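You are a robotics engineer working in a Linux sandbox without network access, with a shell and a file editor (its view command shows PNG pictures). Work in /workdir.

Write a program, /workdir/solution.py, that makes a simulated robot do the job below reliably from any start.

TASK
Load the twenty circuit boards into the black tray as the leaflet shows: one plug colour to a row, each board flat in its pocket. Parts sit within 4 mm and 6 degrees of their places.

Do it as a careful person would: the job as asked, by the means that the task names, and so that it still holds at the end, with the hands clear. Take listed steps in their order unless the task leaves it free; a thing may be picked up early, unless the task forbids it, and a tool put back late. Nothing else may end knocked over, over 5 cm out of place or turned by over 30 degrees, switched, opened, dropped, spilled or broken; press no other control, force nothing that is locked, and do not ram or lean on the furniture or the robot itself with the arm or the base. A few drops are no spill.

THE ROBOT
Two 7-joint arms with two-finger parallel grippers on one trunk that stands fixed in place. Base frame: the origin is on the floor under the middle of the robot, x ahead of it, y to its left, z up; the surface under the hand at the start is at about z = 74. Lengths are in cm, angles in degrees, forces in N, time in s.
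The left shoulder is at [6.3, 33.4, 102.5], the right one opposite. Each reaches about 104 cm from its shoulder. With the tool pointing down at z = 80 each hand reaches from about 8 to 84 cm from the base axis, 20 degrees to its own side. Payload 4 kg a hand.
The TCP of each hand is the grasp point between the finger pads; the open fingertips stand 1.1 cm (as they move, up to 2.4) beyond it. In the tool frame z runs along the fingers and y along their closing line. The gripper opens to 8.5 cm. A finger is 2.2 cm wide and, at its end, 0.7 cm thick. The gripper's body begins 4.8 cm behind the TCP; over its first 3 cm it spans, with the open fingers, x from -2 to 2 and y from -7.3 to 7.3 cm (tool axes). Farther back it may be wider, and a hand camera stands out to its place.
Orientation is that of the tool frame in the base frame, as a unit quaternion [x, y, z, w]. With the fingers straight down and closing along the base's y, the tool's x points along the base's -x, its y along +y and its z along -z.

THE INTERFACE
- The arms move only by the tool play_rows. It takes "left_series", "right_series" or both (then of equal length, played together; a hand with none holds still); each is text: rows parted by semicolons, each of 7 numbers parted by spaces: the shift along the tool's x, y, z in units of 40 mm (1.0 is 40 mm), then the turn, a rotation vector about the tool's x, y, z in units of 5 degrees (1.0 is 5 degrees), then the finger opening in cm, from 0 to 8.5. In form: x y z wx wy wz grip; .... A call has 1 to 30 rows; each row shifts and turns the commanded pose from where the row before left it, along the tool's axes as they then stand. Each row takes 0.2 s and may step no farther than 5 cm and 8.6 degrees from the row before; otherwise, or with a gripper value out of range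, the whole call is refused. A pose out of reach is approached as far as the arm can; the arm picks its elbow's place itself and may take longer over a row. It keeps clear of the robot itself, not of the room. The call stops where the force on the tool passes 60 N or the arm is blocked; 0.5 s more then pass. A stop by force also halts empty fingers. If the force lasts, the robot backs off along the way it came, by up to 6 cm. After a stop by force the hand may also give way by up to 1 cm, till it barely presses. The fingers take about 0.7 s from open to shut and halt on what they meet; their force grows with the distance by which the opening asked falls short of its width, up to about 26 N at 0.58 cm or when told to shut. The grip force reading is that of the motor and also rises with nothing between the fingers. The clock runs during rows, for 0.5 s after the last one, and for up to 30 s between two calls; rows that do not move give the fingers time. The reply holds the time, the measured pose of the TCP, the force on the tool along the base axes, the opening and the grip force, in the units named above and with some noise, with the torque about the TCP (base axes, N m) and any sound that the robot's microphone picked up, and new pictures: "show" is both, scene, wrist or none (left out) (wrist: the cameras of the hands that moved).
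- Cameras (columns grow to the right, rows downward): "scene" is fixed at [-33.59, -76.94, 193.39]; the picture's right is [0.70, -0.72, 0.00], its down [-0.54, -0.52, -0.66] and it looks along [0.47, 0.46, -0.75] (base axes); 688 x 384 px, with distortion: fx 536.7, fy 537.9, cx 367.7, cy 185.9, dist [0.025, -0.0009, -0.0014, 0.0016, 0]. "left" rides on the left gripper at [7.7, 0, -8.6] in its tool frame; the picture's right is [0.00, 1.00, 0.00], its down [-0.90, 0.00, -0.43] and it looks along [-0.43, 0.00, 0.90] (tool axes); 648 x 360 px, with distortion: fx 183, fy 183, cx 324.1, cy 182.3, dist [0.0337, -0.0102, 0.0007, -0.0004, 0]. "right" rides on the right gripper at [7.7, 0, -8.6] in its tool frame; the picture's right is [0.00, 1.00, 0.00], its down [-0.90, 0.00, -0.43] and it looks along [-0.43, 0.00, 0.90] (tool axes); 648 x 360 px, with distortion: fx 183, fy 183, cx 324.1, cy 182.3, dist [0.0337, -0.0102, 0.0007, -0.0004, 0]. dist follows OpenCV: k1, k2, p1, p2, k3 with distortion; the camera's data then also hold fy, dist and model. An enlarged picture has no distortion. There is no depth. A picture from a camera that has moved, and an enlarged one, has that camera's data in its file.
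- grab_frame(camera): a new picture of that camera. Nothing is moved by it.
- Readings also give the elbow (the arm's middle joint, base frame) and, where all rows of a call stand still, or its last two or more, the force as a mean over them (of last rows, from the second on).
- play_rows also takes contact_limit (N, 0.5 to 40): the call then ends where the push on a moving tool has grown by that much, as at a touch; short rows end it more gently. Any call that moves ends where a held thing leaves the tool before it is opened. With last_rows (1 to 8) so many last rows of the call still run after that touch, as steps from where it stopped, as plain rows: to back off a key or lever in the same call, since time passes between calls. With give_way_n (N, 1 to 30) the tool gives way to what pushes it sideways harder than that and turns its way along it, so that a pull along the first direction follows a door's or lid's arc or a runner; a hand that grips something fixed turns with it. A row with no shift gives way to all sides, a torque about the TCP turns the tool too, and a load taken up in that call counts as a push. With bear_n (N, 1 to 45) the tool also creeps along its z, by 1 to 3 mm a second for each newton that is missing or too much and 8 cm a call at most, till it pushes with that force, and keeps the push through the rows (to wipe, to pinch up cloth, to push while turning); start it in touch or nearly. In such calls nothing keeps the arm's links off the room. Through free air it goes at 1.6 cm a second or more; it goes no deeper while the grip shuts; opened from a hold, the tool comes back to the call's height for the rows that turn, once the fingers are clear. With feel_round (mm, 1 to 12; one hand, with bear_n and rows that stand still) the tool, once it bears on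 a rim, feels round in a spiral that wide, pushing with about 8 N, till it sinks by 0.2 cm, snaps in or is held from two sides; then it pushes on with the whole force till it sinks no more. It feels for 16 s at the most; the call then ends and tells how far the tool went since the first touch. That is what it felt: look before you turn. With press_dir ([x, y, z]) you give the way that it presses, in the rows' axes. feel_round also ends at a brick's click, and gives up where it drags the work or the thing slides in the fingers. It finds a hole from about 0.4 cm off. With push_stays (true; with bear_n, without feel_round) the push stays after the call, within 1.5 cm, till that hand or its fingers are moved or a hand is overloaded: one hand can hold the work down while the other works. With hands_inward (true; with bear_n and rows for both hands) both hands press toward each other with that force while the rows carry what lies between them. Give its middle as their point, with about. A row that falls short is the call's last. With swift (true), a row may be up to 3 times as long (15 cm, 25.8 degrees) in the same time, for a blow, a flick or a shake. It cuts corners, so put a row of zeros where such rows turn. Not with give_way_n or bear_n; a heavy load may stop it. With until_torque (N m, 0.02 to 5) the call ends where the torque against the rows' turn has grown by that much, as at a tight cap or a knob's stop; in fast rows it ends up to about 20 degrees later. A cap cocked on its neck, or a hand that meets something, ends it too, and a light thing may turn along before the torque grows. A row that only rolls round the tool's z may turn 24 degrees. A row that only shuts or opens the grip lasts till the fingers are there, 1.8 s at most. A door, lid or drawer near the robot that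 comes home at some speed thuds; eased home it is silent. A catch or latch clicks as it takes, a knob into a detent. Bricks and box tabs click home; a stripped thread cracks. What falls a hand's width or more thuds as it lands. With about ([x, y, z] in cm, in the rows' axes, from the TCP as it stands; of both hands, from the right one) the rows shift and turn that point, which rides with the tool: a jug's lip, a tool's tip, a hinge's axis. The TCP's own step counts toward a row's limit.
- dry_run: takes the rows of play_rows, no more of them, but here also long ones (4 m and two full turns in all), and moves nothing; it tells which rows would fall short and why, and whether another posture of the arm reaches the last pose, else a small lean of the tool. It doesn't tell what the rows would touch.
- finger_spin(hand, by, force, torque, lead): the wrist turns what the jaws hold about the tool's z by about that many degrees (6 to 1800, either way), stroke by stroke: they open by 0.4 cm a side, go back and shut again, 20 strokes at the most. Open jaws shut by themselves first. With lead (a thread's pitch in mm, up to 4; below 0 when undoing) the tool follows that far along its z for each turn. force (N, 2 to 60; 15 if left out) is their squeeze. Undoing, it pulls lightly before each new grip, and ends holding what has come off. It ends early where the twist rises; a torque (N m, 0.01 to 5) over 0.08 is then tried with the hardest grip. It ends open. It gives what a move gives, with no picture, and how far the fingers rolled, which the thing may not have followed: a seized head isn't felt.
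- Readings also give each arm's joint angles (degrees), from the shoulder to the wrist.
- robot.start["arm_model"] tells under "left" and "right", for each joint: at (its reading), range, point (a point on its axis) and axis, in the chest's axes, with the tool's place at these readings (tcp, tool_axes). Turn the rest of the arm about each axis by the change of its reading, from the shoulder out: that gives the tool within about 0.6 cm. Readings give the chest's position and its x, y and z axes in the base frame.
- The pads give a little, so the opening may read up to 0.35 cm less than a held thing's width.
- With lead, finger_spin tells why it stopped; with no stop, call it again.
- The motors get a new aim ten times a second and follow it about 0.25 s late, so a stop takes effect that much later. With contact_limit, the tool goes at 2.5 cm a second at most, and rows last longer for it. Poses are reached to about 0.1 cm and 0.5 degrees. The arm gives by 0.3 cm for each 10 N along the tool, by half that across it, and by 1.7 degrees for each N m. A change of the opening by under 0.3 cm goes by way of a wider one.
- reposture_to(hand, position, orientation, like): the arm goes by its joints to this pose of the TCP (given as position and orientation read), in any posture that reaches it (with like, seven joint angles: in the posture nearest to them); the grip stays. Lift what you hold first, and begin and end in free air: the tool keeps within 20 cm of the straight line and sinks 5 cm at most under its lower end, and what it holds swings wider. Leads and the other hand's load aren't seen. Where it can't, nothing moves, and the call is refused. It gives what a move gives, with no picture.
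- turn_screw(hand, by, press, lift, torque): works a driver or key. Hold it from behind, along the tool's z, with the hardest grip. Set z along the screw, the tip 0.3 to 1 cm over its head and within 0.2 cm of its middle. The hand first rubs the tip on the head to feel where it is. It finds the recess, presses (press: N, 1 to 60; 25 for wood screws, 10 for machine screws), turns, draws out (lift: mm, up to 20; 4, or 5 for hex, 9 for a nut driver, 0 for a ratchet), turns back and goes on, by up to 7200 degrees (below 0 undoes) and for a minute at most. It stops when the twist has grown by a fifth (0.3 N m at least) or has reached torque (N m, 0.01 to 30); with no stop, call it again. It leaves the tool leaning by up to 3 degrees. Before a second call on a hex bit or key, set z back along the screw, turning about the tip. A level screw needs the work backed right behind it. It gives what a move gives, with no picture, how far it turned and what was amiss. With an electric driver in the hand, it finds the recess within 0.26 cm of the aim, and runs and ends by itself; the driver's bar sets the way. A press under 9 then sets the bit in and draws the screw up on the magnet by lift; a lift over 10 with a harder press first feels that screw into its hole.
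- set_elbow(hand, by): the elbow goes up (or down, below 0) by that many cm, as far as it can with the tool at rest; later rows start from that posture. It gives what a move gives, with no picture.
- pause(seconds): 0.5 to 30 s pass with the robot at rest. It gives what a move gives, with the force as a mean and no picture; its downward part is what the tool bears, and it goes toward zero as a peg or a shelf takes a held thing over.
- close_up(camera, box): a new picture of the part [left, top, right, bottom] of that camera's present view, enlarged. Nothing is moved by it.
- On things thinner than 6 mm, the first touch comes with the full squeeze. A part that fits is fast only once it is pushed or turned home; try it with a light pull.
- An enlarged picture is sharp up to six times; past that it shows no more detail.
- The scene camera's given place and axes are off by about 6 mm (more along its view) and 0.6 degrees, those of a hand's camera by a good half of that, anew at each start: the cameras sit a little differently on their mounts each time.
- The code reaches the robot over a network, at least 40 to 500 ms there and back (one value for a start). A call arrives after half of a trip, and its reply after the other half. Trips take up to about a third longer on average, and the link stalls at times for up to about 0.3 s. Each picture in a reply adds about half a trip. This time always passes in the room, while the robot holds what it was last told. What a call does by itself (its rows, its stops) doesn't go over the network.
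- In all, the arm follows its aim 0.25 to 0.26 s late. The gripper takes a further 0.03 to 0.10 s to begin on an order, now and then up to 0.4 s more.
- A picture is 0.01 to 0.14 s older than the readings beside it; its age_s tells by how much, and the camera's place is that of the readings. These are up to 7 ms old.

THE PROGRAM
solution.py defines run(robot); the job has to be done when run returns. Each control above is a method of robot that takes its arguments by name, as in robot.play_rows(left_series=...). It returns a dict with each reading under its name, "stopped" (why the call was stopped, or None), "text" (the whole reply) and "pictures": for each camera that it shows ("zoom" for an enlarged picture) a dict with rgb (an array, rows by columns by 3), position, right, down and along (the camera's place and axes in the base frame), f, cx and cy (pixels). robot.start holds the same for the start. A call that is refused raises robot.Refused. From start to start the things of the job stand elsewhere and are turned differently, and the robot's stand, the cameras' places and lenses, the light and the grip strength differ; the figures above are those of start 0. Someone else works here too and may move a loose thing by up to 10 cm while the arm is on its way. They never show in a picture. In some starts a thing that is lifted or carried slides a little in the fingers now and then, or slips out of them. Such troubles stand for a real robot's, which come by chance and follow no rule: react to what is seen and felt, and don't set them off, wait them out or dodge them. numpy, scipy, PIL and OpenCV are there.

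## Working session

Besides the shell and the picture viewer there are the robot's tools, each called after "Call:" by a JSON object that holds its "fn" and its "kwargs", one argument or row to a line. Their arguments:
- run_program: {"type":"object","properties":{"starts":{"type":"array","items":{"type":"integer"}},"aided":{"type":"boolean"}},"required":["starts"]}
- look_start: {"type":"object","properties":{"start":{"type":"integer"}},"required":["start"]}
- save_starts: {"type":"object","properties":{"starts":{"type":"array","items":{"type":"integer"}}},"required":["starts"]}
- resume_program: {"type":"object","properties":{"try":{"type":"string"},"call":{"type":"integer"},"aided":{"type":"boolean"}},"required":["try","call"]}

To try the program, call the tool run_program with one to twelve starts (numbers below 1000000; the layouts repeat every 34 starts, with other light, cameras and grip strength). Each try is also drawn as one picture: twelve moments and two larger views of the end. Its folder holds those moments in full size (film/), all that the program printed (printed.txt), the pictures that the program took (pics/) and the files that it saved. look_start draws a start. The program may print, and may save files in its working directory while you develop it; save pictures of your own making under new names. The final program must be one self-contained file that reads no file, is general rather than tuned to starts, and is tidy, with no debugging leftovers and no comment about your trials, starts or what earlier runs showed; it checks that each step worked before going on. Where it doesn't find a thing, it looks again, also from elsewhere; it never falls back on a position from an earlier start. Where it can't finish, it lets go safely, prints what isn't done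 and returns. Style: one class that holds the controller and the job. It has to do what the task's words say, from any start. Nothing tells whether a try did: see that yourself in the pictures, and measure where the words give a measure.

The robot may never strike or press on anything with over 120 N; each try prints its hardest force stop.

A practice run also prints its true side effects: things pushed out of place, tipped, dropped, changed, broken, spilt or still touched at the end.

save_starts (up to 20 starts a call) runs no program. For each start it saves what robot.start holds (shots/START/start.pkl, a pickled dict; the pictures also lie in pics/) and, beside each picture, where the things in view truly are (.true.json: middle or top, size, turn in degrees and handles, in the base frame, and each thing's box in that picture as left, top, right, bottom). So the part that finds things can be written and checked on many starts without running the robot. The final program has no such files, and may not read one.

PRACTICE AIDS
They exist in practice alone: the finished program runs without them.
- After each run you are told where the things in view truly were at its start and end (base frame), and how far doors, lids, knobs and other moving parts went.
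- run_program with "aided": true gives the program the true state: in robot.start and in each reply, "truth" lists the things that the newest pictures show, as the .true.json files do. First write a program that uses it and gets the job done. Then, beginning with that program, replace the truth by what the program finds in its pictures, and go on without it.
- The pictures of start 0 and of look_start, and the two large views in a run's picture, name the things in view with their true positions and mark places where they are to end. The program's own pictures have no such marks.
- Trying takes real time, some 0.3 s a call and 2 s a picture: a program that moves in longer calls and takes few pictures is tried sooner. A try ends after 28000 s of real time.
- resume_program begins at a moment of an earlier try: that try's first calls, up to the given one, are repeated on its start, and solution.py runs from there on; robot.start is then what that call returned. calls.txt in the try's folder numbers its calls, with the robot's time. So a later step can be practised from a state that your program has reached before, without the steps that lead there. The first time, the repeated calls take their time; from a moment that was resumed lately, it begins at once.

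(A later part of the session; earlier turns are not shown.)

```bash
cd /workdir && sed -n 420,900p core.py
```

```text
def inside(points, box, margin=0.0):
    low, high = np.array(box)[:, :2]
    return ((points[..., :2] >= low - margin) & (points[..., :2] <= high + margin)).all(-1)


def spot_tray(views, deck):
    """Where the grid of pockets, dark or filled with green, fits the views best: its score (0 to 1) and its pose."""
    step, low, half = 0.25, np.array([5.0, -65.0]), np.array([30.0, 27.0])
    ground = grid(low, (120.0, 65.0), step, deck)
    contrast, seen = 0.0, 0
    for view in views:
        light = np.log(sample(view, view.grey, ground) + 10.0)
        green = blurred(np.nan_to_num(sample(view, board_mask(view), ground)), 2) > 0.25
        bare = np.float32(np.isfinite(light) & ~green)
        mean = blurred(np.nan_to_num(light) * bare, 8) / np.maximum(blurred(bare, 8), 1e-3)
        contrast = contrast + np.where(green, -1, np.nan_to_num(np.clip((light - mean) / 0.15, -1, 1)))
        seen = seen + np.isfinite(light)
    contrast = (contrast / np.maximum(seen, 1)).astype(np.float32)
    pitch = np.array([ROW_PITCH, COLUMN_PITCH])
    extent = pitch * [len(COLOURS), COLUMNS] / 2
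    results = []
    for yaw in np.arange(-20.0, 20.5):
        local = moved(turn(2, -yaw), grid(-half, half, step, 0.0))[..., :2]
        cell = (local + extent) % pitch - pitch / 2
        notch = (cell[..., 0] > POCKET_NOTCH[0]) & (cell[..., 1] < POCKET_NOTCH[1])
        dark = (abs(cell) < POCKET_HALF).all(-1) & ~notch & (abs(local) < extent).all(-1)
        light = (abs(local) < extent + 0.5).all(-1) & ~dark
        kernel = (light / light.sum() - dark / dark.sum()).astype(np.float32) / 2
        _, score, _, (column, row) = cv2.minMaxLoc(cv2.matchTemplate(contrast, kernel, cv2.TM_CCORR))
        results.append((score, shift(*(low + half + step * np.array([row, column])), deck) @ turn(2, yaw)))
    return max(results, key=lambda result: result[0])


def fit_tray(views, guess, calibrate):
    """Fits the tray's place to the pockets' edges; to calibrate, also its height and the cameras' errors.

    Gives the pose, these errors, and for each pocket how many points of its ends and of its sides agree."""
    marks, normals = outline(POCKET_HALF, POCKET_NOTCH)
    middles = pocket_middles()
    marks, normals = (middles[:, None] + marks).reshape(-1, 3), np.tile(normals, (len(middles), 1))

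    def unpack(values):
        yaw, x, y, z, *rest = np.pad(values, (0, 16 - len(values)))
        return guess @ shift(x, y, z) @ turn(2, yaw), {"left": nudge(rest[:6]), "right": nudge(rest[6:])}

    def corrected(errors):
        return [SimpleNamespace(**{**vars(view), "camera": view.camera @ errors[view.hand]}) for view in views]

    def misses(values):
        tray, errors = unpack(values)
        return [((project(view, moved(tray, marks[found])) - pixels) * across).sum(1)
                for view, (found, pixels, across) in zip(corrected(errors), edges)]

    images = [np.where(board_mask(view) > 0, 255.0, view.grey) for view in views]
    values = np.zeros(16 if calibrate else 3)
    for reach in (1.2 if len(views) > 1 else 0.8, 0.8, 0.5, 0.3, 0.15, 0.15):
        tray, errors = unpack(values)
        edges = [find_edges(*seen, tray, marks, normals, reach, 20) for seen in zip(corrected(errors), images)]
        values = least_squares(lambda v: np.concatenate(misses(v) + [v]), values,
                               loss="cauchy", f_scale=max(0.3, 3 * reach - 0.3), max_nfev=30).x
    confirmed = np.zeros(len(marks), bool)
    for (found, _, _), miss in zip(edges, misses(values)):
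        confirmed[found] |= abs(miss) < 0.7
    return (*unpack(values), (confirmed[:, None] * abs(normals[:, :2])).reshape(len(middles), -1, 2).sum(1))


def spot_easel(views, low, high, table):
    """The foot of a bright sheet that stands across an area of the mat: a pose on it, or None."""
    middle, half = (low + high) / 2, (high - low) / 2
    best, foot = 0.3, None
    for yaw in np.arange(-15.0, 15.5):
        frame = shift(*middle, table) @ turn(2, yaw)
        ground = moved(frame, grid(-half, half, 0.4, 0.0))
        red = np.array([np.log(sample(view, view.rgb[..., 0], ground) + 10.0) for view in views])
        rises = np.median(np.nan_to_num(red[:, 2:] - red[:, :-2]).max(0), axis=1)
        if rises.max() > best:
            first = np.argmax(rises > 0.8 * rises.max())
            best, foot = rises.max(), frame @ shift(0.4 * (first + 1) - half[0], 0.0, 0.0)
    return foot


def spot_boards(view, middle, level, least=0.5):
    """Rough poses of the boards that lie at a level around a place, each with a score (0 to 1)."""
    step, half = 0.2, np.array([4.4, 4.4])
    ground = grid(middle[:2] - 32.0, middle[:2] + 32.0, step, level + BOARD_TOP)
    window = grid(-half, half, step, 0.0)
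    body = np.mean(BODY, 0) * [1, 1, 0]
    green, grey = sample(view, greenness(view.rgb), ground), np.log(sample(view, view.grey, ground) + 10.0)
    channels = []
    for image, radius, floor in ((np.nan_to_num(green, nan=0.04), 4.4, 0.02), (np.nan_to_num(grey), 2.8, 0.05)):
        image = blurred(image, 0.8)
        disc = np.linalg.norm(window, axis=-1) <= radius
        weight = (disc / disc.sum()).astype(np.float32)
        variance = cv2.filter2D(image ** 2, -1, weight) - cv2.filter2D(image, -1, weight) ** 2
        channels.append((image, disc, np.sqrt(np.maximum(variance, 0) + floor ** 2)))
    yaws, scores = np.arange(0.0, 360.0, 6.0), []
    for yaw in yaws:
        local = moved(turn(2, -yaw), window) + body
        dark = inside(local, CHIP) | inside(local, COIL)
        bright = (inside(local, CHIP, 0.2) | inside(local, CERAMICS[0]) | inside(local, CERAMICS[1])) & ~dark
        covered = dark | bright | inside(local, PLUG, 0.3) | np.any([inside(local, c) for c in CAPACITORS], 0)
        drawings = ((inside(local, BODY) | inside(local, TAB)) & ~covered, 0.4 * bright - dark)
        score = 0.0
        for drawing, (image, disc, spread) in zip(drawings, channels):
            drawing = blurred(drawing.astype(np.float32), 1.1)
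            kernel = disc * (drawing - drawing[disc].mean()) / drawing[disc].std() / disc.sum()
            score = score + cv2.filter2D(image, -1, kernel.astype(np.float32)) / spread / 2
        scores.append(score)
    best, which = np.max(scores, 0), np.argmax(scores, 0)
    best[cv2.dilate(np.isnan(grey).astype(np.uint8), channels[0][1].astype(np.uint8)) > 0] = 0
    found = []
    while best.max() > least:
        at = np.unravel_index(best.argmax(), best.shape)
        found.append((best[at], shift(*ground[at][:2], level) @ turn(2, yaws[which[at]]) @ shift(*-body)))
        best[np.linalg.norm(ground - ground[at], axis=-1) < 4.5] = 0
    return found


def plug_shades(view, pose):
    """How much lighter, redder and bluer than its board a plug looks, or None if that is not seen.

    Glare falls on the board and the plug's top alike, so it cancels out."""
    top = grid(np.add(PLUG[0], 0.08)[:2], np.add(PLUG[1], -0.08)[:2], 0.08, PLUG[1][2] - 0.1)
    plug, board = (np.stack([sample(view, view.rgb[..., i], moved(pose, points)).ravel() for i in range(3)], -1)
                   for points in (top, grid((-3.0, -2.5), (1.2, 2.5), 0.15, BOARD_TOP)))
    if np.isnan(plug).any() or np.isnan(board).any() or slant(view, pose) > 60:
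        return None
    board = board[greenness(board) >= np.percentile(greenness(board), 70)]
    difference = np.log(plug + 10.0) - np.log(np.median(board, 0) + 10.0)
    redder = difference[:, 0] - difference[:, 2]
    return np.percentile([difference.mean(1), redder, -redder], 85, axis=1)


def plug_colour(shades):
    lighter, redder, bluer = np.mean(shades, 0)
    if redder > 0.2:
        return "orange"
    if bluer > 0.28:
        return "blue"
    return "white" if lighter > 0.06 else "black"


def fit_outline(view, image, pose, marks, normals, freedoms, least):
    """Fits a board's pose to the edges where an image rises into it. Also gives each mark's miss."""
    def misses(values):
        return ((project(view, moved(pose @ nudge(values @ freedoms), marks[found])) - pixels) * across).sum(1) / scale

    errors = np.full(len(marks), np.inf)
    for reach in (0.7, 0.5, 0.3, 0.15):
        found, pixels, across = find_edges(view, image, pose, marks, -normals, reach, least)
        if found.mean() < 0.6:
            return pose, errors
        scale = view.focal / np.linalg.norm(pose[:3, 3] - view.camera[:3, 3])
        fit = least_squares(misses, np.zeros(len(freedoms)), loss="cauchy", f_scale=reach / 8,
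                            x_scale=freedoms @ STEP_SIZES, max_nfev=40)
        pose = pose @ nudge(fit.x @ freedoms)
    errors[found] = abs(fit.fun)
    return pose, errors


def learn_pattern(view, guess):
    """Takes the print of a board that lies flat, squared up by its outline. None if that is not seen."""
    marks, normals = outline(BOARD_HALF, BOARD_NOTCH)
    free = marks[:, 0] < PLUG[0][0] - 0.5
    pose, errors = fit_outline(view, view.rgb @ np.float32([-0.3, 1.0, -0.7]), guess,
                               marks[free] + [0.0, 0.0, BOARD_TOP], normals[free], np.eye(6)[[0, 1, 5]], 30)
    if np.mean(errors < 0.04) < 0.8:
        return None
    half = np.array(BOARD_HALF)
    points = grid(-half, half, PATTERN_STEP, BOARD_TOP)
    image = sample(view, view.grey, moved(pose, points))
    if np.isnan(image).any():
        return None
    flat = (inside(points, BODY) | inside(points, TAB)) & (points[..., 0] < PLUG[0][0] - 0.4)
    features = find_features(image, points, flat)
    for part in (COIL, *CAPACITORS, *CERAMICS):
        flat &= ~inside(points, part)
    size = 2 * round(PATCH_HALF / PATTERN_STEP) + 1
    usable = cv2.erode((flat & ~inside(points, CHIP)).astype(np.uint8), np.ones((size + 2,) * 2), borderValue=0)
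    patches = []
    for row, column in np.argwhere(usable):
        if usable[row, column]:
            cv2.circle(usable, (int(column), int(row)), size // 2, 0, -1)
            patches.append((points[row, column], cv2.getRectSubPix(image, (size, size), (float(column), float(row)))))
    return SimpleNamespace(patches=patches, features=features)


def find_features(image, points, mask):
    """Distinct spots of a squared-up image: their points and their descriptors."""
    image = np.nan_to_num(image)
    image = np.clip(128 + 2 * (image - blurred(image, 12)), 0, 255).astype(np.uint8)
    spots, descriptors = cv2.SIFT_create(contrastThreshold=0.02).detectAndCompute(image, mask.astype(np.uint8))
    return np.array([points[round(spot.pt[1]), round(spot.pt[0])] for spot in spots]), descriptors


def match_patches(view, pattern, guess, slack=4 * STEP_SIZES):
    """Refines a board's pose by small patches of its print. Gives how many agree, and the pose."""
    def misses(change):
        seen = project(view, moved(guess @ nudge(step + change), points))
        return np.r_[(seen - pixels).ravel() / (tolerance * scale), (step + change) / slack]

    step, scale = np.zeros(6), view.focal / np.linalg.norm(guess[:3, 3] - view.camera[:3, 3])
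    for reach, tolerance in ((0.48, 0.2), (0.28, 0.08), (0.2, 0.04)):
        pose, half = guess @ nudge(step), np.full(2, PATCH_HALF + reach)
        window = grid(-half, half, PATTERN_STEP, 0.0)
        points, places = [], []
        for point, patch in pattern.patches:
            image = np.nan_to_num(sample(view, view.grey, moved(pose, point + window)))
            scores = cv2.matchTemplate(blurred(image, 0.7), blurred(patch, 0.8), cv2.TM_CCOEFF_NORMED)
            _, best, _, (column, row) = cv2.minMaxLoc(scores)
            if best > 0.6 and 0 < min(row, column) and max(row, column) < len(scores) - 1:
                sides = np.array([scores[[row - 1, row + 1], column], scores[row, [column - 1, column + 1]]])
                peak = [row, column] + (sides[:, 1] - sides[:, 0]) / (4 * best - 2 * sides.sum(1) + 1e-6)
                points.append(point)
                places.append(point + np.r_[peak * PATTERN_STEP - reach, 0.0])
        if len(points) < 5:
            return 0, guess
        pixels = project(view, moved(pose, places))
        fit = least_squares(misses, np.zeros(6), loss="cauchy", f_scale=0.4, x_scale=STEP_SIZES, max_nfev=40)
        step = step + fit.x
    return np.sum(np.linalg.norm(fit.fun[:-6].reshape(-1, 2), axis=1) < 1), guess @ nudge(step)


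def plane_poses(view, points, pixels):
    """The two poses of a board that put points of one of its faces at their pixels."""
    _, turns, shifts, _ = cv2.solvePnPGeneric(points * [1.0, 1.0, 0.0], (pixels - view.centre) / view.focal,
                                              np.eye(3), None, flags=cv2.SOLVEPNP_IPPE)
    steps = [np.r_[offset.ravel(), np.degrees(angles.ravel())] for angles, offset in zip(turns, shifts)]
    return [view.camera @ nudge(step) @ shift(0.0, 0.0, -points[0, 2]) for step in steps if np.isfinite(step).all()]


def find_faces(view, pattern, plane, reach):
    """Fits, as match_patches gives them, of the boards whose print shows on or about a plane."""
    points = grid((-reach, -reach), (reach, reach), PATTERN_STEP, BOARD_TOP)
    image = sample(view, view.grey, moved(plane, points))
    places, descriptors = find_features(image, points, np.isfinite(image))
    if len(places) < 6:
        return []
    known, known_descriptors = pattern.features
    pairs = [best for best, second in cv2.BFMatcher().knnMatch(descriptors, known_descriptors, k=2)
             if best.distance < 0.82 * second.distance]
    known, places = known[[pair.trainIdx for pair in pairs]], places[[pair.queryIdx for pair in pairs]]
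    fits = []
    while len(known) >= 6 and len(fits) < 8:
        affine, agree = cv2.estimateAffine2D(np.float32(known[:, :2]), np.float32(places[:, :2]),
                                             ransacReprojThreshold=0.2)
        if affine is None or agree.sum() < 6:
            break
        agree = agree.ravel() > 0
        if 0.15 < np.linalg.det(affine[:, :2]) < 5.0:
            pixels = project(view, moved(plane, places[agree]))
            fits += [match_patches(view, pattern, pose) for pose in plane_poses(view, known[agree], pixels)]
        known, places = known[~agree], places[~agree]
    return fits


def find_backs(view):
    """Fits of the boards that show their plain back: how many marks of the outline agree, and the pose."""
    def spread(polygon):
        m = cv2.moments(np.float32(polygon))
        return (np.array([m["m10"], m["m01"]]) / m["m00"],
                np.linalg.cholesky(np.array([[m["mu20"], m["mu11"]], [m["mu11"], m["mu02"]]]) / m["m00"]))

    smooth, size = blurred(view.rgb, 1.3), int(view.focal / 50) | 1
    rough = cv2.morphologyEx(smooth, cv2.MORPH_GRADIENT, np.ones((3, 3))).max(2)
    plain = (greenness(smooth) > 0.06) & (rough < 1.5 + 2.2 * np.percentile(rough, 30))
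    plain = cv2.morphologyEx(np.uint8(plain), cv2.MORPH_OPEN, np.ones((size, size)))
    marks, normals = outline(BOARD_HALF, BOARD_NOTCH)
    middle, shape = spread(BOARD_CORNERS[:, :2])
    turned = (marks[:, :2] - middle) @ np.linalg.inv(shape).T @ turn(2, np.arange(0.0, 360.0, 4.0))[:, :2, :2]
    fits = []
    for contour in cv2.findContours(plain, cv2.RETR_EXTERNAL, cv2.CHAIN_APPROX_NONE)[0]:
        if cv2.contourArea(contour) > (view.focal / 9) ** 2:
            centre, stretch = spread(contour)
            guesses = turned @ stretch.T + centre
            gaps = KDTree(contour[:, 0]).query(guesses)[0].mean(1)
            colour = np.median(smooth[cv2.fillPoly(np.zeros_like(plain), [contour], 1) > 0], 0)
            likeness = -np.sqrt(np.linalg.norm(view.rgb - colour, axis=2) + 8.0)
            for guess in plane_poses(view, marks, guesses[gaps.argmin()]):
                pose, errors = fit_outline(view, likeness, guess, marks, normals, np.eye(6), 3)
                if np.mean(errors < 0.07) > 0.75:
                    fits.append((np.exp(-errors / 0.1).sum(), pose))
    return fits


def same_board(one, other):
    return near(one, other, 2.0, 20.0) and abs(one[2, 3] - other[2, 3]) < 0.8


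def look_alike(view, one, other):
    """Whether boards at two poses have about the same outline in a view."""
    first, second = (project(view, moved(pose, BOARD_CORNERS)) for pose in (one, other))
    return abs(first - second).mean() < 0.15 * np.ptp(first, axis=0).max()


def distinct(view, fits):
    """The best pose for each board among the fits that have enough support."""
    poses = []
    for support, pose in sorted(fits, key=lambda fit: -fit[0]):
        if support >= 8 and not any(look_alike(view, better, pose) for better in poses):
            poses.append(pose)
    return poses


def fit_board(view, pattern, guess):
    """The pose of the board that a close view shows nearest to the guess, or None."""
    if slant(view, guess) > 90:
        fits = find_backs(view)
    else:
        fits = [match_patches(view, pattern, guess)]
        if fits[0][0] < 0.6 * len(pattern.patches):
            fits += find_faces(view, pattern, guess @ shift(-1.2, 0.0, 0.0), 6.6)
    return min(distinct(view, fits), key=lambda pose: np.linalg.norm(between(guess, pose) / STEP_SIZES), default=None)


def find_boards(view, pattern, point):
    """The poses of all boards that a close view shows around a point, however they lie."""
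    square = shift(*point)
    square[:3, :3] = (view.camera @ DOWN)[:3, :3]
    planes = [square] + [square @ turn(2, side) @ turn(1, 52.0) for side in range(0, 360, 72)]
    faces = [fit for plane in planes for fit in find_faces(view, pattern, plane, 9.0)]
    return distinct(view, faces + find_backs(view))


# ---------------------------------------------------------------- the controller and the job

class NotFound(Exception):
    """Something without which the job cannot go on was not seen from anywhere."""


class TrayLoader:
    def __init__(self, robot):
        self.robot = robot
        self.readings = dict(robot.start)
        self.arms = {hand: arm_geometry(robot.start["arm_model"][hand], robot.start["chest position"])
                     for hand in HANDS}
        self.opening = dict.fromkeys(HANDS, FULL_OPENING)
        self.mounts = dict.fromkeys(HANDS, np.eye(4))
        self.parked = set()
        self.grips = grip_table()
        self.table = TABLE_GUESS
        self.bench = None      # the pose in which the tray stood at first
        self.tray = None
        self.seats = None      # the pose of a board in each pocket
        self.easels = []
        self.pattern = None
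        self.boards = []       # those that lie somewhere: pose, score, shades, colour, pocket
        self.held = None       # the one in a hand: board, hand, width, grip (the tool in the board frame)
        self.failures = []     # poses of the tool at which picking or placing has failed

    # -------- moving

    def tool(self, hand):
        pose = shift(*self.readings[hand + "_position"])
        pose[:3, :3] = Rotation.from_quat(self.readings[hand + "_orientation"]).as_matrix()
        return pose

    def rows(self, hand, poses):
        steps = [between(a, b) for a, b in zip([self.tool(hand), *poses], poses)]
        return [" ".join(f"{value:.5f}" for value in (*step[:3] / 4, *step[3:] / 5, self.opening[hand]))
                for step in steps]

    def follow(self, hand, poses, **options):
        """Plays one row to each pose. False if the move was stopped."""
        rows = self.rows(hand, poses)
        for part in np.array_split(rows, -(-len(rows) // 30)):
            reply = self.robot.play_rows(**{hand + "_series": ";".join(part)}, **options)
            self.readings.update(reply)
            if reply["stopped"]:
                return False
        return True

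    def straight(self, hand, goal, stride=3.0, **options):
        return self.follow(hand, paced([self.tool(hand), goal], stride), **options)

    def feel_to(self, hand, goal):
        """Goes slowly to the goal and stops at a touch."""
        return self.straight(hand, goal, 0.5, contact_limit=6)

    def settle(self, hand, goal, points, tolerance):
        """Corrects the tool until points that ride with it stand over their places."""
        for _ in range(4):
            error = moved(self.tool(hand), points) - moved(goal, points)
            if abs(error[:, :2]).max() < tolerance and abs(error[:, 2]).max() < 0.2:
                break
            if not self.straight(hand, goal):
                return False
        return True

    def set_fingers(self, hand, opening):
        self.opening[hand] = opening
        self.follow(hand, [self.tool(hand)] * 2)

    def height_map(self, without=None):
        """The height of whatever stands on each spot of the table."""
        ground = grid(MAP_LOW, MAP_HIGH, MAP_STEP, self.table)
        heights = ground[..., 2].astype(np.float32)
        for foot in self.easels:
            local = moved(np.linalg.inv(foot), ground)
            heights += np.clip((local[..., 0] + 0.6) * EASEL_SLOPE, 0, EASEL_HEIGHT) * (abs(local[..., 1]) < EASEL_HALF)
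        blocks = [(shift(*arm.shoulder), ((-5.0, -5.0, 0.0), (5.0, 5.0, 0.0)), 1.0) for arm in self.arms.values()]
        if self.tray is not None:
            (x_in, y_in), (x_out, y_out) = RIM_INNER, RIM_OUTER
            blocks += [(self.tray, ((-x_out, -y_out, 0.0), (x_out, y_out, 0.0)), 0.0), (self.bench, BENCH_RAIL, 0.0)]
            for frame in (self.tray, self.tray @ turn(2, 180.0)):
                blocks.append((frame, ((x_in, -y_out, 0.0), (x_out, y_out, RIM_HEIGHT)), 0.1))
                blocks.append((frame, ((-x_out, y_in, 0.0), (x_out, y_out, RIM_HEIGHT)), 0.1))
        for board in self.boards:
            if board is not without:
                blocks += [(board.pose, box, 0.2) for box in (BODY, TAB, PLUG, *CAPACITORS)]
        for frame, box, margin in blocks:
            points = moved(frame, corners(box, margin))
            cells = np.int32(np.round((points[:, :2] - MAP_LOW) / MAP_STEP)).clip(0, np.array(heights.shape) - 1)
            (top, left), (bottom, right) = cells.min(0), cells.max(0) + 1
            area = heights[top:bottom, left:right]
            shape = cv2.convexHull(np.int32(cells - [top, left])[:, ::-1].copy())
            np.maximum(area, cv2.fillConvexPoly(np.zeros_like(area), shape, points[:, 2].max()), out=area)
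        return heights

    def ways(self, hand, goal):
        """Ways from above the tool to above the goal that clear everything, the best first."""
        arm, start = self.arms[hand], self.tool(hand)
        joints = self.readings[hand + "_joint angles"] * arm.senses
        twists = []
        for pose, angles in ((start, joints), (goal, posture(arm, goal).joints * arm.senses)):
            wound = -angles[6] - angles[4] * max(np.cos(np.radians(angles[5])), 0.0)
            twists.append(wound + wrap(twist_of(arm, pose) - wound) + bearing(wrist_of(arm, pose)))
        yaw = twists[1] - twists[0]
        ways = [sweep(arm, start, goal, yaw, 49)]
        for upright in (False, True):
            first, last = drawn_in(arm, start, upright), drawn_in(arm, goal, upright)
            ways.append(np.concatenate([sweep(arm, start, first, 0.0, 9)[:-1], sweep(arm, first, last, yaw, 33),
                                        sweep(arm, last, goal, 0.0, 9)[1:]]))
        points = hand_points(0.0, FULL_OPENING)
        carrying = self.held and self.held.hand == hand
        if carrying:
            # A board goes in a straight line if it can. It stays low, and away from the bench's edges.
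            ways.insert(0, ways[0].copy())
            ways[0][:, :3, 3] = np.linspace(start[:3, 3], goal[:3, 3], len(ways[0]))
            for way in ways:
                places = moved(np.linalg.inv(self.bench), way[:, :3, 3])[:, :2]
                bounds = np.vstack([np.add(BENCH, [[12.0], [-12.0]]), places[[0, -1]]])
                way[:, :2, 3] += (places.clip(bounds.min(0), bounds.max(0)) - places) @ self.bench[:2, :2].T
            points = np.vstack([points, moved(np.linalg.inv(self.held.grip), board_points())])
        heights = cv2.dilate(self.height_map(), np.ones((15, 15), np.uint8))
        for way in ways:
            lowest = (way[:, 2, :3] @ points.T).min(1) + way[:, 2, 3]
            needed = np.maximum(lowest - clearance(heights, way, points), self.table + PLUG[1][2]) + 1.3
            way[:, 2, 3] += np.maximum((arch(way, needed) if carrying else needed.max()) - lowest, 0.0)
        return sorted(ways, key=lambda way: np.isinf(posture(arm, way[4:-4]).cost).any())

    def travel(self, hand, goal, may_reposture=True):
        """Up, across and down to the goal. True if it got there."""
        self.parked.discard(hand)
        for way in self.ways(hand, goal):
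            check = self.robot.dry_run(**{hand + "_series": ";".join(self.rows(hand, [*way[::2], goal]))})
            if "fall short" not in check["text"]:
                poses = paced([self.tool(hand), way[0]], 3.0) + paced(way) + paced([way[-1], goal], 3.0)
                if not self.follow(hand, poses):
                    return False
                self.raise_elbow(hand)
                bent_back = self.readings[hand + "_joint angles"][5] * self.arms[hand].senses[5] < 0
                if near(self.tool(hand), goal, 1.0, 3.0) and not (bent_back and may_reposture and not self.held):
                    return True
                break
        return may_reposture and self.reposture(hand, goal) and self.travel(hand, goal, False)

    def raise_elbow(self, hand):
        wanted = posture(self.arms[hand], self.tool(hand))
        sag = float(wanted.elbow_height) - self.readings[hand + "_elbow"][2]
        if sag > 8.0 and np.isfinite(wanted.cost):
            try:
                self.readings.update(self.robot.set_elbow(hand=hand, by=round(min(sag, 20.0), 1)))
            except self.robot.Refused:
                pass

    def reposture(self, hand, goal):
        """Unwinds the arm, high above the table, into the posture that suits the goal."""
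        arm, start = self.arms[hand], self.tool(hand)
```

```bash
cd /workdir && sed -n 900,1250p core.py
```

```text
        arm, start = self.arms[hand], self.tool(hand)
        first, last = (raised(drawn_in(arm, pose, True), self.table + 26.0 - pose[2, 3]) for pose in (start, goal))
        clear = raised(start, max(self.table + 14.0 - start[2, 3], 0.0))
        if not self.follow(hand, paced([start, clear], 3.0) + paced(sweep(arm, clear, first, 0.0, 9))):
            return False
        try:
            reply = self.robot.reposture_to(hand=hand, position=last[:3, 3].tolist(),
                                            orientation=Rotation.from_matrix(last[:3, :3]).as_quat().tolist(),
                                            like=posture(arm, last).joints.tolist())
        except self.robot.Refused:
            return False
        self.readings.update(reply)
        return not reply["stopped"]

    def park(self, hand):
        if hand not in self.parked:
            x, y, _ = self.arms[hand].shoulder
            rest = shift(x, y, self.table + 26.0) @ turn(2, SIDE[hand] * 40.0) @ shift(42.0, 0.0, 0.0)
            if self.travel(hand, rest @ turn(2, 180.0) @ DOWN):
                self.parked.add(hand)

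    def go(self, hand, goal):
        """Travels to the goal with the other hand out of the way."""
        self.park(OTHER[hand])
        return self.travel(hand, goal)

    # -------- looking

    def picture(self, hand, box=CLEAR_VIEW):
        shot = self.robot.close_up(camera=hand, box=list(box))["pictures"]["zoom"]
        camera = shift(*shot["position"])
        camera[:3, :3] = Rotation.from_matrix(np.c_[shot["right"], shot["down"], shot["along"]]).as_matrix()
        rgb = np.asarray(shot["rgb"], np.float32)
        return SimpleNamespace(hand=hand, rgb=rgb, grey=rgb.mean(2), camera=camera @ self.mounts[hand],
                               focal=shot["f"], centre=np.array([shot["cx"], shot["cy"]]))

    def picture_of(self, hand, points):
        """An enlarged picture that takes in the points."""
        first = self.robot.start["pictures"][hand]
        axes = Rotation.from_quat(self.robot.start[hand + "_orientation"]).as_matrix()
        mount = shift(*CAMERA_MOUNT)
        mount[:3, :3] = axes.T @ np.c_[first["right"], first["down"], first["along"]]
        lens = SimpleNamespace(camera=self.tool(hand) @ mount @ self.mounts[hand], focal=first["f"],
                               centre=np.array([first["cx"], first["cy"]]))
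        pixels = project(lens, points)
        size = np.array(first["rgb"].shape[1::-1])
        low = np.clip(pixels.min(0), 0, size - 40)
        return self.picture(hand, [int(value) for value in (*low, *np.clip(pixels.max(0), low + 40, size))])

    def picture_of_board(self, hand, pose, margin=1.5):
        return self.picture_of(hand, moved(pose, np.vstack([corners(BODY, margin), corners(PLUG, margin / 2)])))

    def face(self, hand, point, distance, twist=None, lean=0.0, roll=0.0):
        """Brings a camera to look down on a point, as nearly as it can with the given twist, lean
        (toward the shoulder) and roll (to the side)."""
        arm = self.arms[hand]
        leans, twists = np.meshgrid(np.arange(-20.0, 56.0, 5.0), np.arange(-150.0, 151.0, 15.0))
        poses = (shift(*point) @ turn(2, bearing(point - arm.shoulder)) @ turn(0, roll) @ turn(1, -leans)
                 @ shift(0.0, 0.0, distance) @ turn(2, 180.0 + twists) @ turn(1, CLEAR_VIEW_LEAN)
                 @ DOWN @ shift(*-np.array(CAMERA_MOUNT)))
        cost = posture(arm, poses).cost + abs(leans - lean) / 10
        cost += abs(twists - twist_of(arm, self.tool(hand))) / 200 if twist is None else abs(twists - twist) / 30
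        cost[clearance(self.height_map(), poses, hand_points(0.0, FULL_OPENING)) < 5.0] = np.inf
        self.opening[hand] = FULL_OPENING
        return np.isfinite(cost.min()) and self.go(hand, poses[np.unravel_index(cost.argmin(), cost.shape)])

    def nearest_hand(self, point):
        return min(HANDS, key=lambda hand: np.linalg.norm(point - self.arms[hand].shoulder))

    def find_tray(self):
        """Finds the tray and measures it from several sides. While it is empty, that calibrates both cameras."""
        deck, overviews = self.table + DECK_HEIGHT, []
        for x, y in ((58.0, 10.0), (50.0, 28.0), (70.0, 18.0)):
            for hand in HANDS:
                if self.face(hand, np.array([x, SIDE[hand] * y, deck]), 40.0, twist=SIDE[hand] * 105):
                    overviews.append(self.picture(hand))
            score, guess = spot_tray(overviews, deck) if overviews else (0.0, None)
            if score < 0.2:
                continue
            self.move_tray(guess)
            views = []
            for hand in reversed(HANDS):
                side = SIDE[hand]
                for along, across, twist, lean in ((-12, 10, 90, -15), (-10, -6, 0, 0), (14, 8, 0, 30),
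                                                   (6, -4, -75, 10), (0, 6, -150, 25), (-12, 2, -150, 0)):
                    if self.face(hand, moved(guess, (along, side * across, 0.0)), 23.0, side * twist, lean):
                        views.append(self.picture(hand))
            if all(sum(view.hand == hand for view in views) >= 4 for hand in HANDS):
                tray, errors, confirmed = fit_tray(views, guess, calibrate=not self.boards)
                if confirmed.sum(1).min() >= 7:
                    self.mounts = {hand: self.mounts[hand] @ errors[hand] for hand in HANDS}
                    self.move_tray(tray)
                    return
        raise NotFound("The tray was not found.")

    def move_tray(self, tray):
        """Takes a new pose for the tray, and for the boards in it."""
        for board in self.boards:
            if self.over_tray(board.pose[:3, 3]):
                board.pose = tray @ np.linalg.inv(self.tray) @ board.pose
        self.tray, self.table = tray, tray[2, 3] - DECK_HEIGHT
        self.seats = raised(tray @ shift(*pocket_middles().T), -POCKET_DEPTH)
        if not self.boards:
            self.bench = tray

    def track_tray(self, view):
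        """Follows the tray if it has slid a little. False if the view does not show it near its place."""
        tray, _, confirmed = fit_tray([view], self.tray, calibrate=False)
        if confirmed.sum(0).min() < 18:
            return False
        self.move_tray(tray)
        return True

    def over_tray(self, points, margin=0.0):
        return (abs(moved(np.linalg.inv(self.tray), points)[..., :2]) < np.add(RIM_OUTER, margin)).all(-1)

    def table_spots(self, hand):
        """Points that cover the table on one side of the tray."""
        spots = ((37, 10), (26, 32), (3, 32), (-20, 32), (-9, 44), (14, 44), (24, 55), (2, 57), (-20, 57))
        return [np.r_[self.bench[:2, 3] + [x, SIDE[hand] * y], self.table] for x, y in spots]

    def count(self, colour):
        return sum(board.colour == colour for board in self.boards)

    def add_board(self, pose):
        """Until its plug has been seen, a board is taken to have the colour that is most lacking."""
        colour = min(COLOURS, key=self.count)
        self.boards.append(SimpleNamespace(pose=pose, score=0.0, shades=[], colour=colour, pocket=None))
        return self.boards[-1]

    def forget(self, board):
        self.boards = [other for other in self.boards if other is not board]

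    def note_boards(self, view, point):
        """Notes the boards that a view from afar shows on the table."""
        for score, pose in spot_boards(view, point, self.table):
            shades = plug_shades(view, pose)
            if shades is not None and not self.over_tray(pose[:3, 3], 1.0):
                known = [board for board in self.boards
                         if np.linalg.norm((moved(board.pose, BODY) - moved(pose, BODY)).mean(0)) < 3.0]
                board = known[0] if known else self.add_board(pose)
                if score > board.score:
                    board.shades = board.shades if same_board(board.pose, pose) else []
                    board.pose, board.score = pose, score
                if same_board(board.pose, pose):
                    board.shades.append(shades)
                    board.colour = plug_colour(board.shades)

    def survey(self):
        """Looks over the table on both sides of the tray for boards, and for the leaflet's easel."""
        middle, easels = self.bench[:2, 3], []
        self.easels = [shift(*(middle + [22.0, side * 44.0]), self.table) for side in SIDE.values()]
        for hand, side in SIDE.items():
            views = []
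            for point in self.table_spots(hand):
                if self.face(hand, point, 35.0, side * 90.0):
                    views.append(self.picture(hand))
                    self.note_boards(views[-1], point)
            area = np.sort([middle + [10.0, side * 27.0], middle + [40.0, side * 61.0]], axis=0)
            easels.append(spot_easel(views, *area, self.table) if views else None)
        self.easels = [foot for foot in easels if foot is not None]

    def learn_boards(self):
        """Photographs the print of one board; all close measurements match against it."""
        def awkwardness(board):
            place = board.pose[:3, 3]
            reach = np.linalg.norm((place - self.arms[self.nearest_hand(place)].shoulder)[:2])
            return abs(reach - 48) / 100 - board.score

        for board in sorted(self.boards, key=awkwardness):
            place = moved(board.pose, (1.0, 0.0, 0.0))
            hand = self.nearest_hand(place)
            if self.face(hand, place, 19.0):
                self.pattern = learn_pattern(self.picture_of_board(hand, board.pose, 1.0), board.pose)
                if self.pattern:
                    return
        raise NotFound("No board was recognised.")

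    def record(self, board, view, pose):
        """Takes a close measurement into what is known of a board."""
        for level in self.table + np.array([0.0, DECK_HEIGHT - POCKET_DEPTH, DECK_HEIGHT]):
            if abs(pose[2, 3] - level) < 0.35 and arccos(pose[2, 2]) < 3.5:
                flat = shift(*pose[:2, 3], level) @ turn(2, yaw_of(pose))
                _, pose = match_patches(view, self.pattern, flat, (4.0, 4.0, 0.02, 0.2, 0.2, 60.0))
        if not same_board(board.pose, pose):
            board.shades = []
        shades = plug_shades(view, pose)
        if shades is not None:
            board.shades.append(shades)
            board.colour = plug_colour(board.shades)
        board.pose = pose
        board.pocket = next((pocket for pocket in self.row_of(board.colour)
                             if (abs(between(self.seats[pocket], pose)) < SEATED).all()), None)

    def could_be(self, board, pose):
        """Whether a measured pose is neither under the table, nor in the air, nor that of another known board."""
        return (moved(pose, BOARD_CORNERS)[:, 2].min() > self.table - 0.7
                and clearance(self.height_map(without=board), pose, board_points()) < 3.0
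                and not any(same_board(other.pose, pose) for other in self.boards if other is not board))

    def measure(self, hand, board):
        """Measures a resting board from where the hand stands. False if it is not seen there."""
        view = self.picture_of_board(hand, board.pose)
        pose = fit_board(view, self.pattern, board.pose)
        if pose is None or not self.could_be(board, pose):
            return False
        self.record(board, view, pose)
        return True

    def strays(self, view, middle, radius):
        """Places around the middle where a view shows green that no known board accounts for."""
        smooth = blurred(view.rgb, 1.5)
        green = np.uint8((greenness(smooth) > 0.08) & (smooth[..., 0] + 12 > 0.88 * (smooth[..., 2] + 12)))
        for board, box in itertools.product(self.boards, (BODY, TAB, PLUG)):
            cv2.fillConvexPoly(green, cv2.convexHull(np.int32(project(view, moved(board.pose, corners(box, 0.7))))), 0)
        green = cv2.morphologyEx(green, cv2.MORPH_CLOSE, np.ones((7, 7)))
        _, _, boxes, centres = cv2.connectedComponentsWithStats(green)
        heights, depths, places = self.height_map(), np.arange(5.0, 80.0, 0.5), []
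        for area, centre in sorted(zip(boxes[1:, cv2.CC_STAT_AREA], centres[1:]), key=lambda blob: -blob[0]):
            ray = moved(view.camera, depths[:, None] * np.r_[(centre - view.centre) / view.focal, 1.0])
            hit = np.argmax(height_over(heights, ray) < 1.5)
            if area * (depths[hit] / view.focal) ** 2 > 2.5 and np.linalg.norm((ray[hit] - middle)[:2]) < radius:
                places.append(ray[hit])
        return places

    def examine(self, hand, place):
        """Notes the boards that an enlarged picture of a place shows. True if any was not known."""
        across = self.tool(hand)[:3, :2].T
        view = self.picture_of(hand, place + 7.0 * np.vstack([across, -across]))
        poses = [pose for pose in find_boards(view, self.pattern, place)
                 if self.could_be(None, pose) and not any(look_alike(view, pose, known.pose) for known in self.boards)]
        for pose in poses:
            self.record(self.add_board(pose), view, pose)
        return bool(poses)

    def inspect(self, point):
        """Looks closely at a place, from side after side, until it shows a board that was not known."""
        hand, empty = self.nearest_hand(point), 0
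        for lean, roll in ((0, 0), (45, 0), (10, 45), (10, -45), (35, 35), (35, -35)):
            if empty < 3 and self.face(hand, point, 21.0, lean=lean, roll=roll):
                places = self.strays(self.picture(hand), point, 8.0)
                if places and self.examine(hand, places[0]):
                    return True
                empty += not places
        return False

    def on_easel(self, point):
        area = ((-1.0, -EASEL_HALF), (EASEL_HEIGHT, EASEL_HALF))
        return any(inside(moved(np.linalg.inv(foot), point), area) for foot in self.easels)

    def search(self, places):
        """Looks for a board that lies near one of the places and is not known. True once there is one.

        After the first round it also looks where green proves nothing: on known boards and on the leaflet."""
        tried = []
        for offset, place in itertools.product(((0.0, 0.0), (-8.0, 8.0), (5.0, -9.0)), places):
            point = np.r_[place[:2] + offset, self.table + 2.0]
            hand = self.nearest_hand(point)
            if not self.face(hand, point, 30.0):
                continue
            view = self.picture(hand)
            if self.over_tray(point):
                self.track_tray(view)
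            covered = [board.pose[:3, 3] for board in self.boards if np.linalg.norm(board.pose[:3, 3] - point) < 14.0]
            for stray in self.strays(view, place, 18.0):
                if self.on_easel(stray):
                    covered.append(stray)
                elif all(np.linalg.norm(stray - other) > 4.0 for other in tried):
                    if self.inspect(stray):
                        return True
                    tried.append(stray)
            if any(offset) and any(self.examine(hand, spot) for spot in covered):
                return True
        return False

    def find_again(self, hand, board):
        """Measures a board where it should be. If it is not seen there, searches for it and gives False."""
        if self.measure(hand, board):
            return True
        self.forget(board)
        self.search([board.pose[:3, 3]])
        return False

    def is_seated(self, hand, board):
        return self.measure(hand, board) and board.pocket is not None

    def visit(self, board):
        """Measures a board from right above it."""
        hand = self.nearest_hand(board.pose[:3, 3])
        if self.face(hand, board.pose[:3, 3], 21.0):
            self.find_again(hand, board)

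    def recount(self, colour=None):
        """Looks anew at the loose boards of a colour and at all doubtful ones, and everywhere for missing ones."""
        for board in sorted(self.boards, key=lambda board: len(board.shades)):
            wanted = board.pocket is None and (board.colour == colour or board.pose[2, 3] > self.table + 0.4)
            if wanted or self.count(board.colour) > COLUMNS:
                self.visit(board)
        places = [*self.table_spots("left"), *self.seats[[1, 3, 8, 13, 18, 16, 11], :3, 3], *self.table_spots("right")]
        while len(self.boards) < len(self.seats) and self.search(places):
            pass

    # -------- planning

    @staticmethod
    def row_of(colour):
        return [pocket for pocket in range(len(COLOURS) * COLUMNS) if COLOURS[pocket // COLUMNS] == colour]

    def free_pockets(self, colour):
        return [pocket for pocket in self.row_of(colour) if all(board.pocket != pocket for board in self.boards)]

    def failure_costs(self, tools):
        """An extra cost for poses of the tool that are like one that has failed; infinite after three failures."""
        alike = np.array([0.22, 0.22, 0.22, 1.5])
        count = sum((abs(tools - failure) < alike).all((-1, -2)) for failure in self.failures)
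        return np.where(count < 3, 3.0 * count, np.inf)

    def grip_costs(self, hand, heights, poses, grips, gap=APPROACH_GAP):
        """For boards at the poses, the cost of each of the grips; infinite where it does not work."""
        arm, widths = self.arms[hand], self.grips.width[grips]
        tools = poses[..., None, :, :] @ self.grips.pose[grips]
        lift = np.maximum(self.tray[2, 3] + RIM_HEIGHT + 1.3 - poses[..., None, 2, 3], 4.0)
        cost = np.maximum(posture(arm, tools).cost, posture(arm, raised(tools, lift), least_bend=7.0).cost)
        from_other = np.linalg.norm(wrist_of(self.arms[OTHER[hand]], tools), axis=-1)
        cost += (np.maximum(30.0 - from_other, 0.0) / 4) ** 2
        for width in np.unique(widths):
            chosen = np.isfinite(cost) & (widths == width)
            if chosen.any():
                gaps = clearance(heights, tools[chosen], hand_points(width, width + gap))
                cost[chosen] += np.where(gaps < 0.08, np.inf, 0.0)
        return cost + self.failure_costs(tools) + self.grips.cost[grips] / 2

    def free_at(self, heights, poses, margin):
        """For each pose of a flat board, whether nothing stands up within a margin round it."""
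        half = np.add(BOARD_HALF, margin)
        return clearance(heights, poses, grid(-half, half, 0.4, 0.0).reshape(-1, 3)) > -0.05

    def entries(self, heights, colour):
        """The poses in which a board can be let go over the open pockets of its row."""
        seats = self.seats[self.free_pockets(colour)]
        return raised(seats[self.free_at(heights, raised(seats, POCKET_DEPTH), 0.0)], ENTRY_HEIGHT)

    def resting_places(self, heights, on_deck):
        """Free poses in which a board can be laid down: on the table, or also across the deck's ribs."""
        spots = [self.bench @ shift(x, side * y, -DECK_HEIGHT)
                 for x in range(-18, 12, 7) for y in (31, 39, 47) for side in SIDE.values()]
        if on_deck:
            spots += [self.tray @ shift(row * ROW_PITCH, (column + 0.5) * COLUMN_PITCH + 0.3, 0.0)
                      for row in (-1.88, -1.05) for column in (-2, -1, 0, 1)]
        poses = np.concatenate([spot @ turn(2, np.arange(0.0, 360.0, 30.0)) @ shift(-0.7, 0.0, 0.0) for spot in spots])
        return poses[self.free_at(heights, poses, 0.6)]
```

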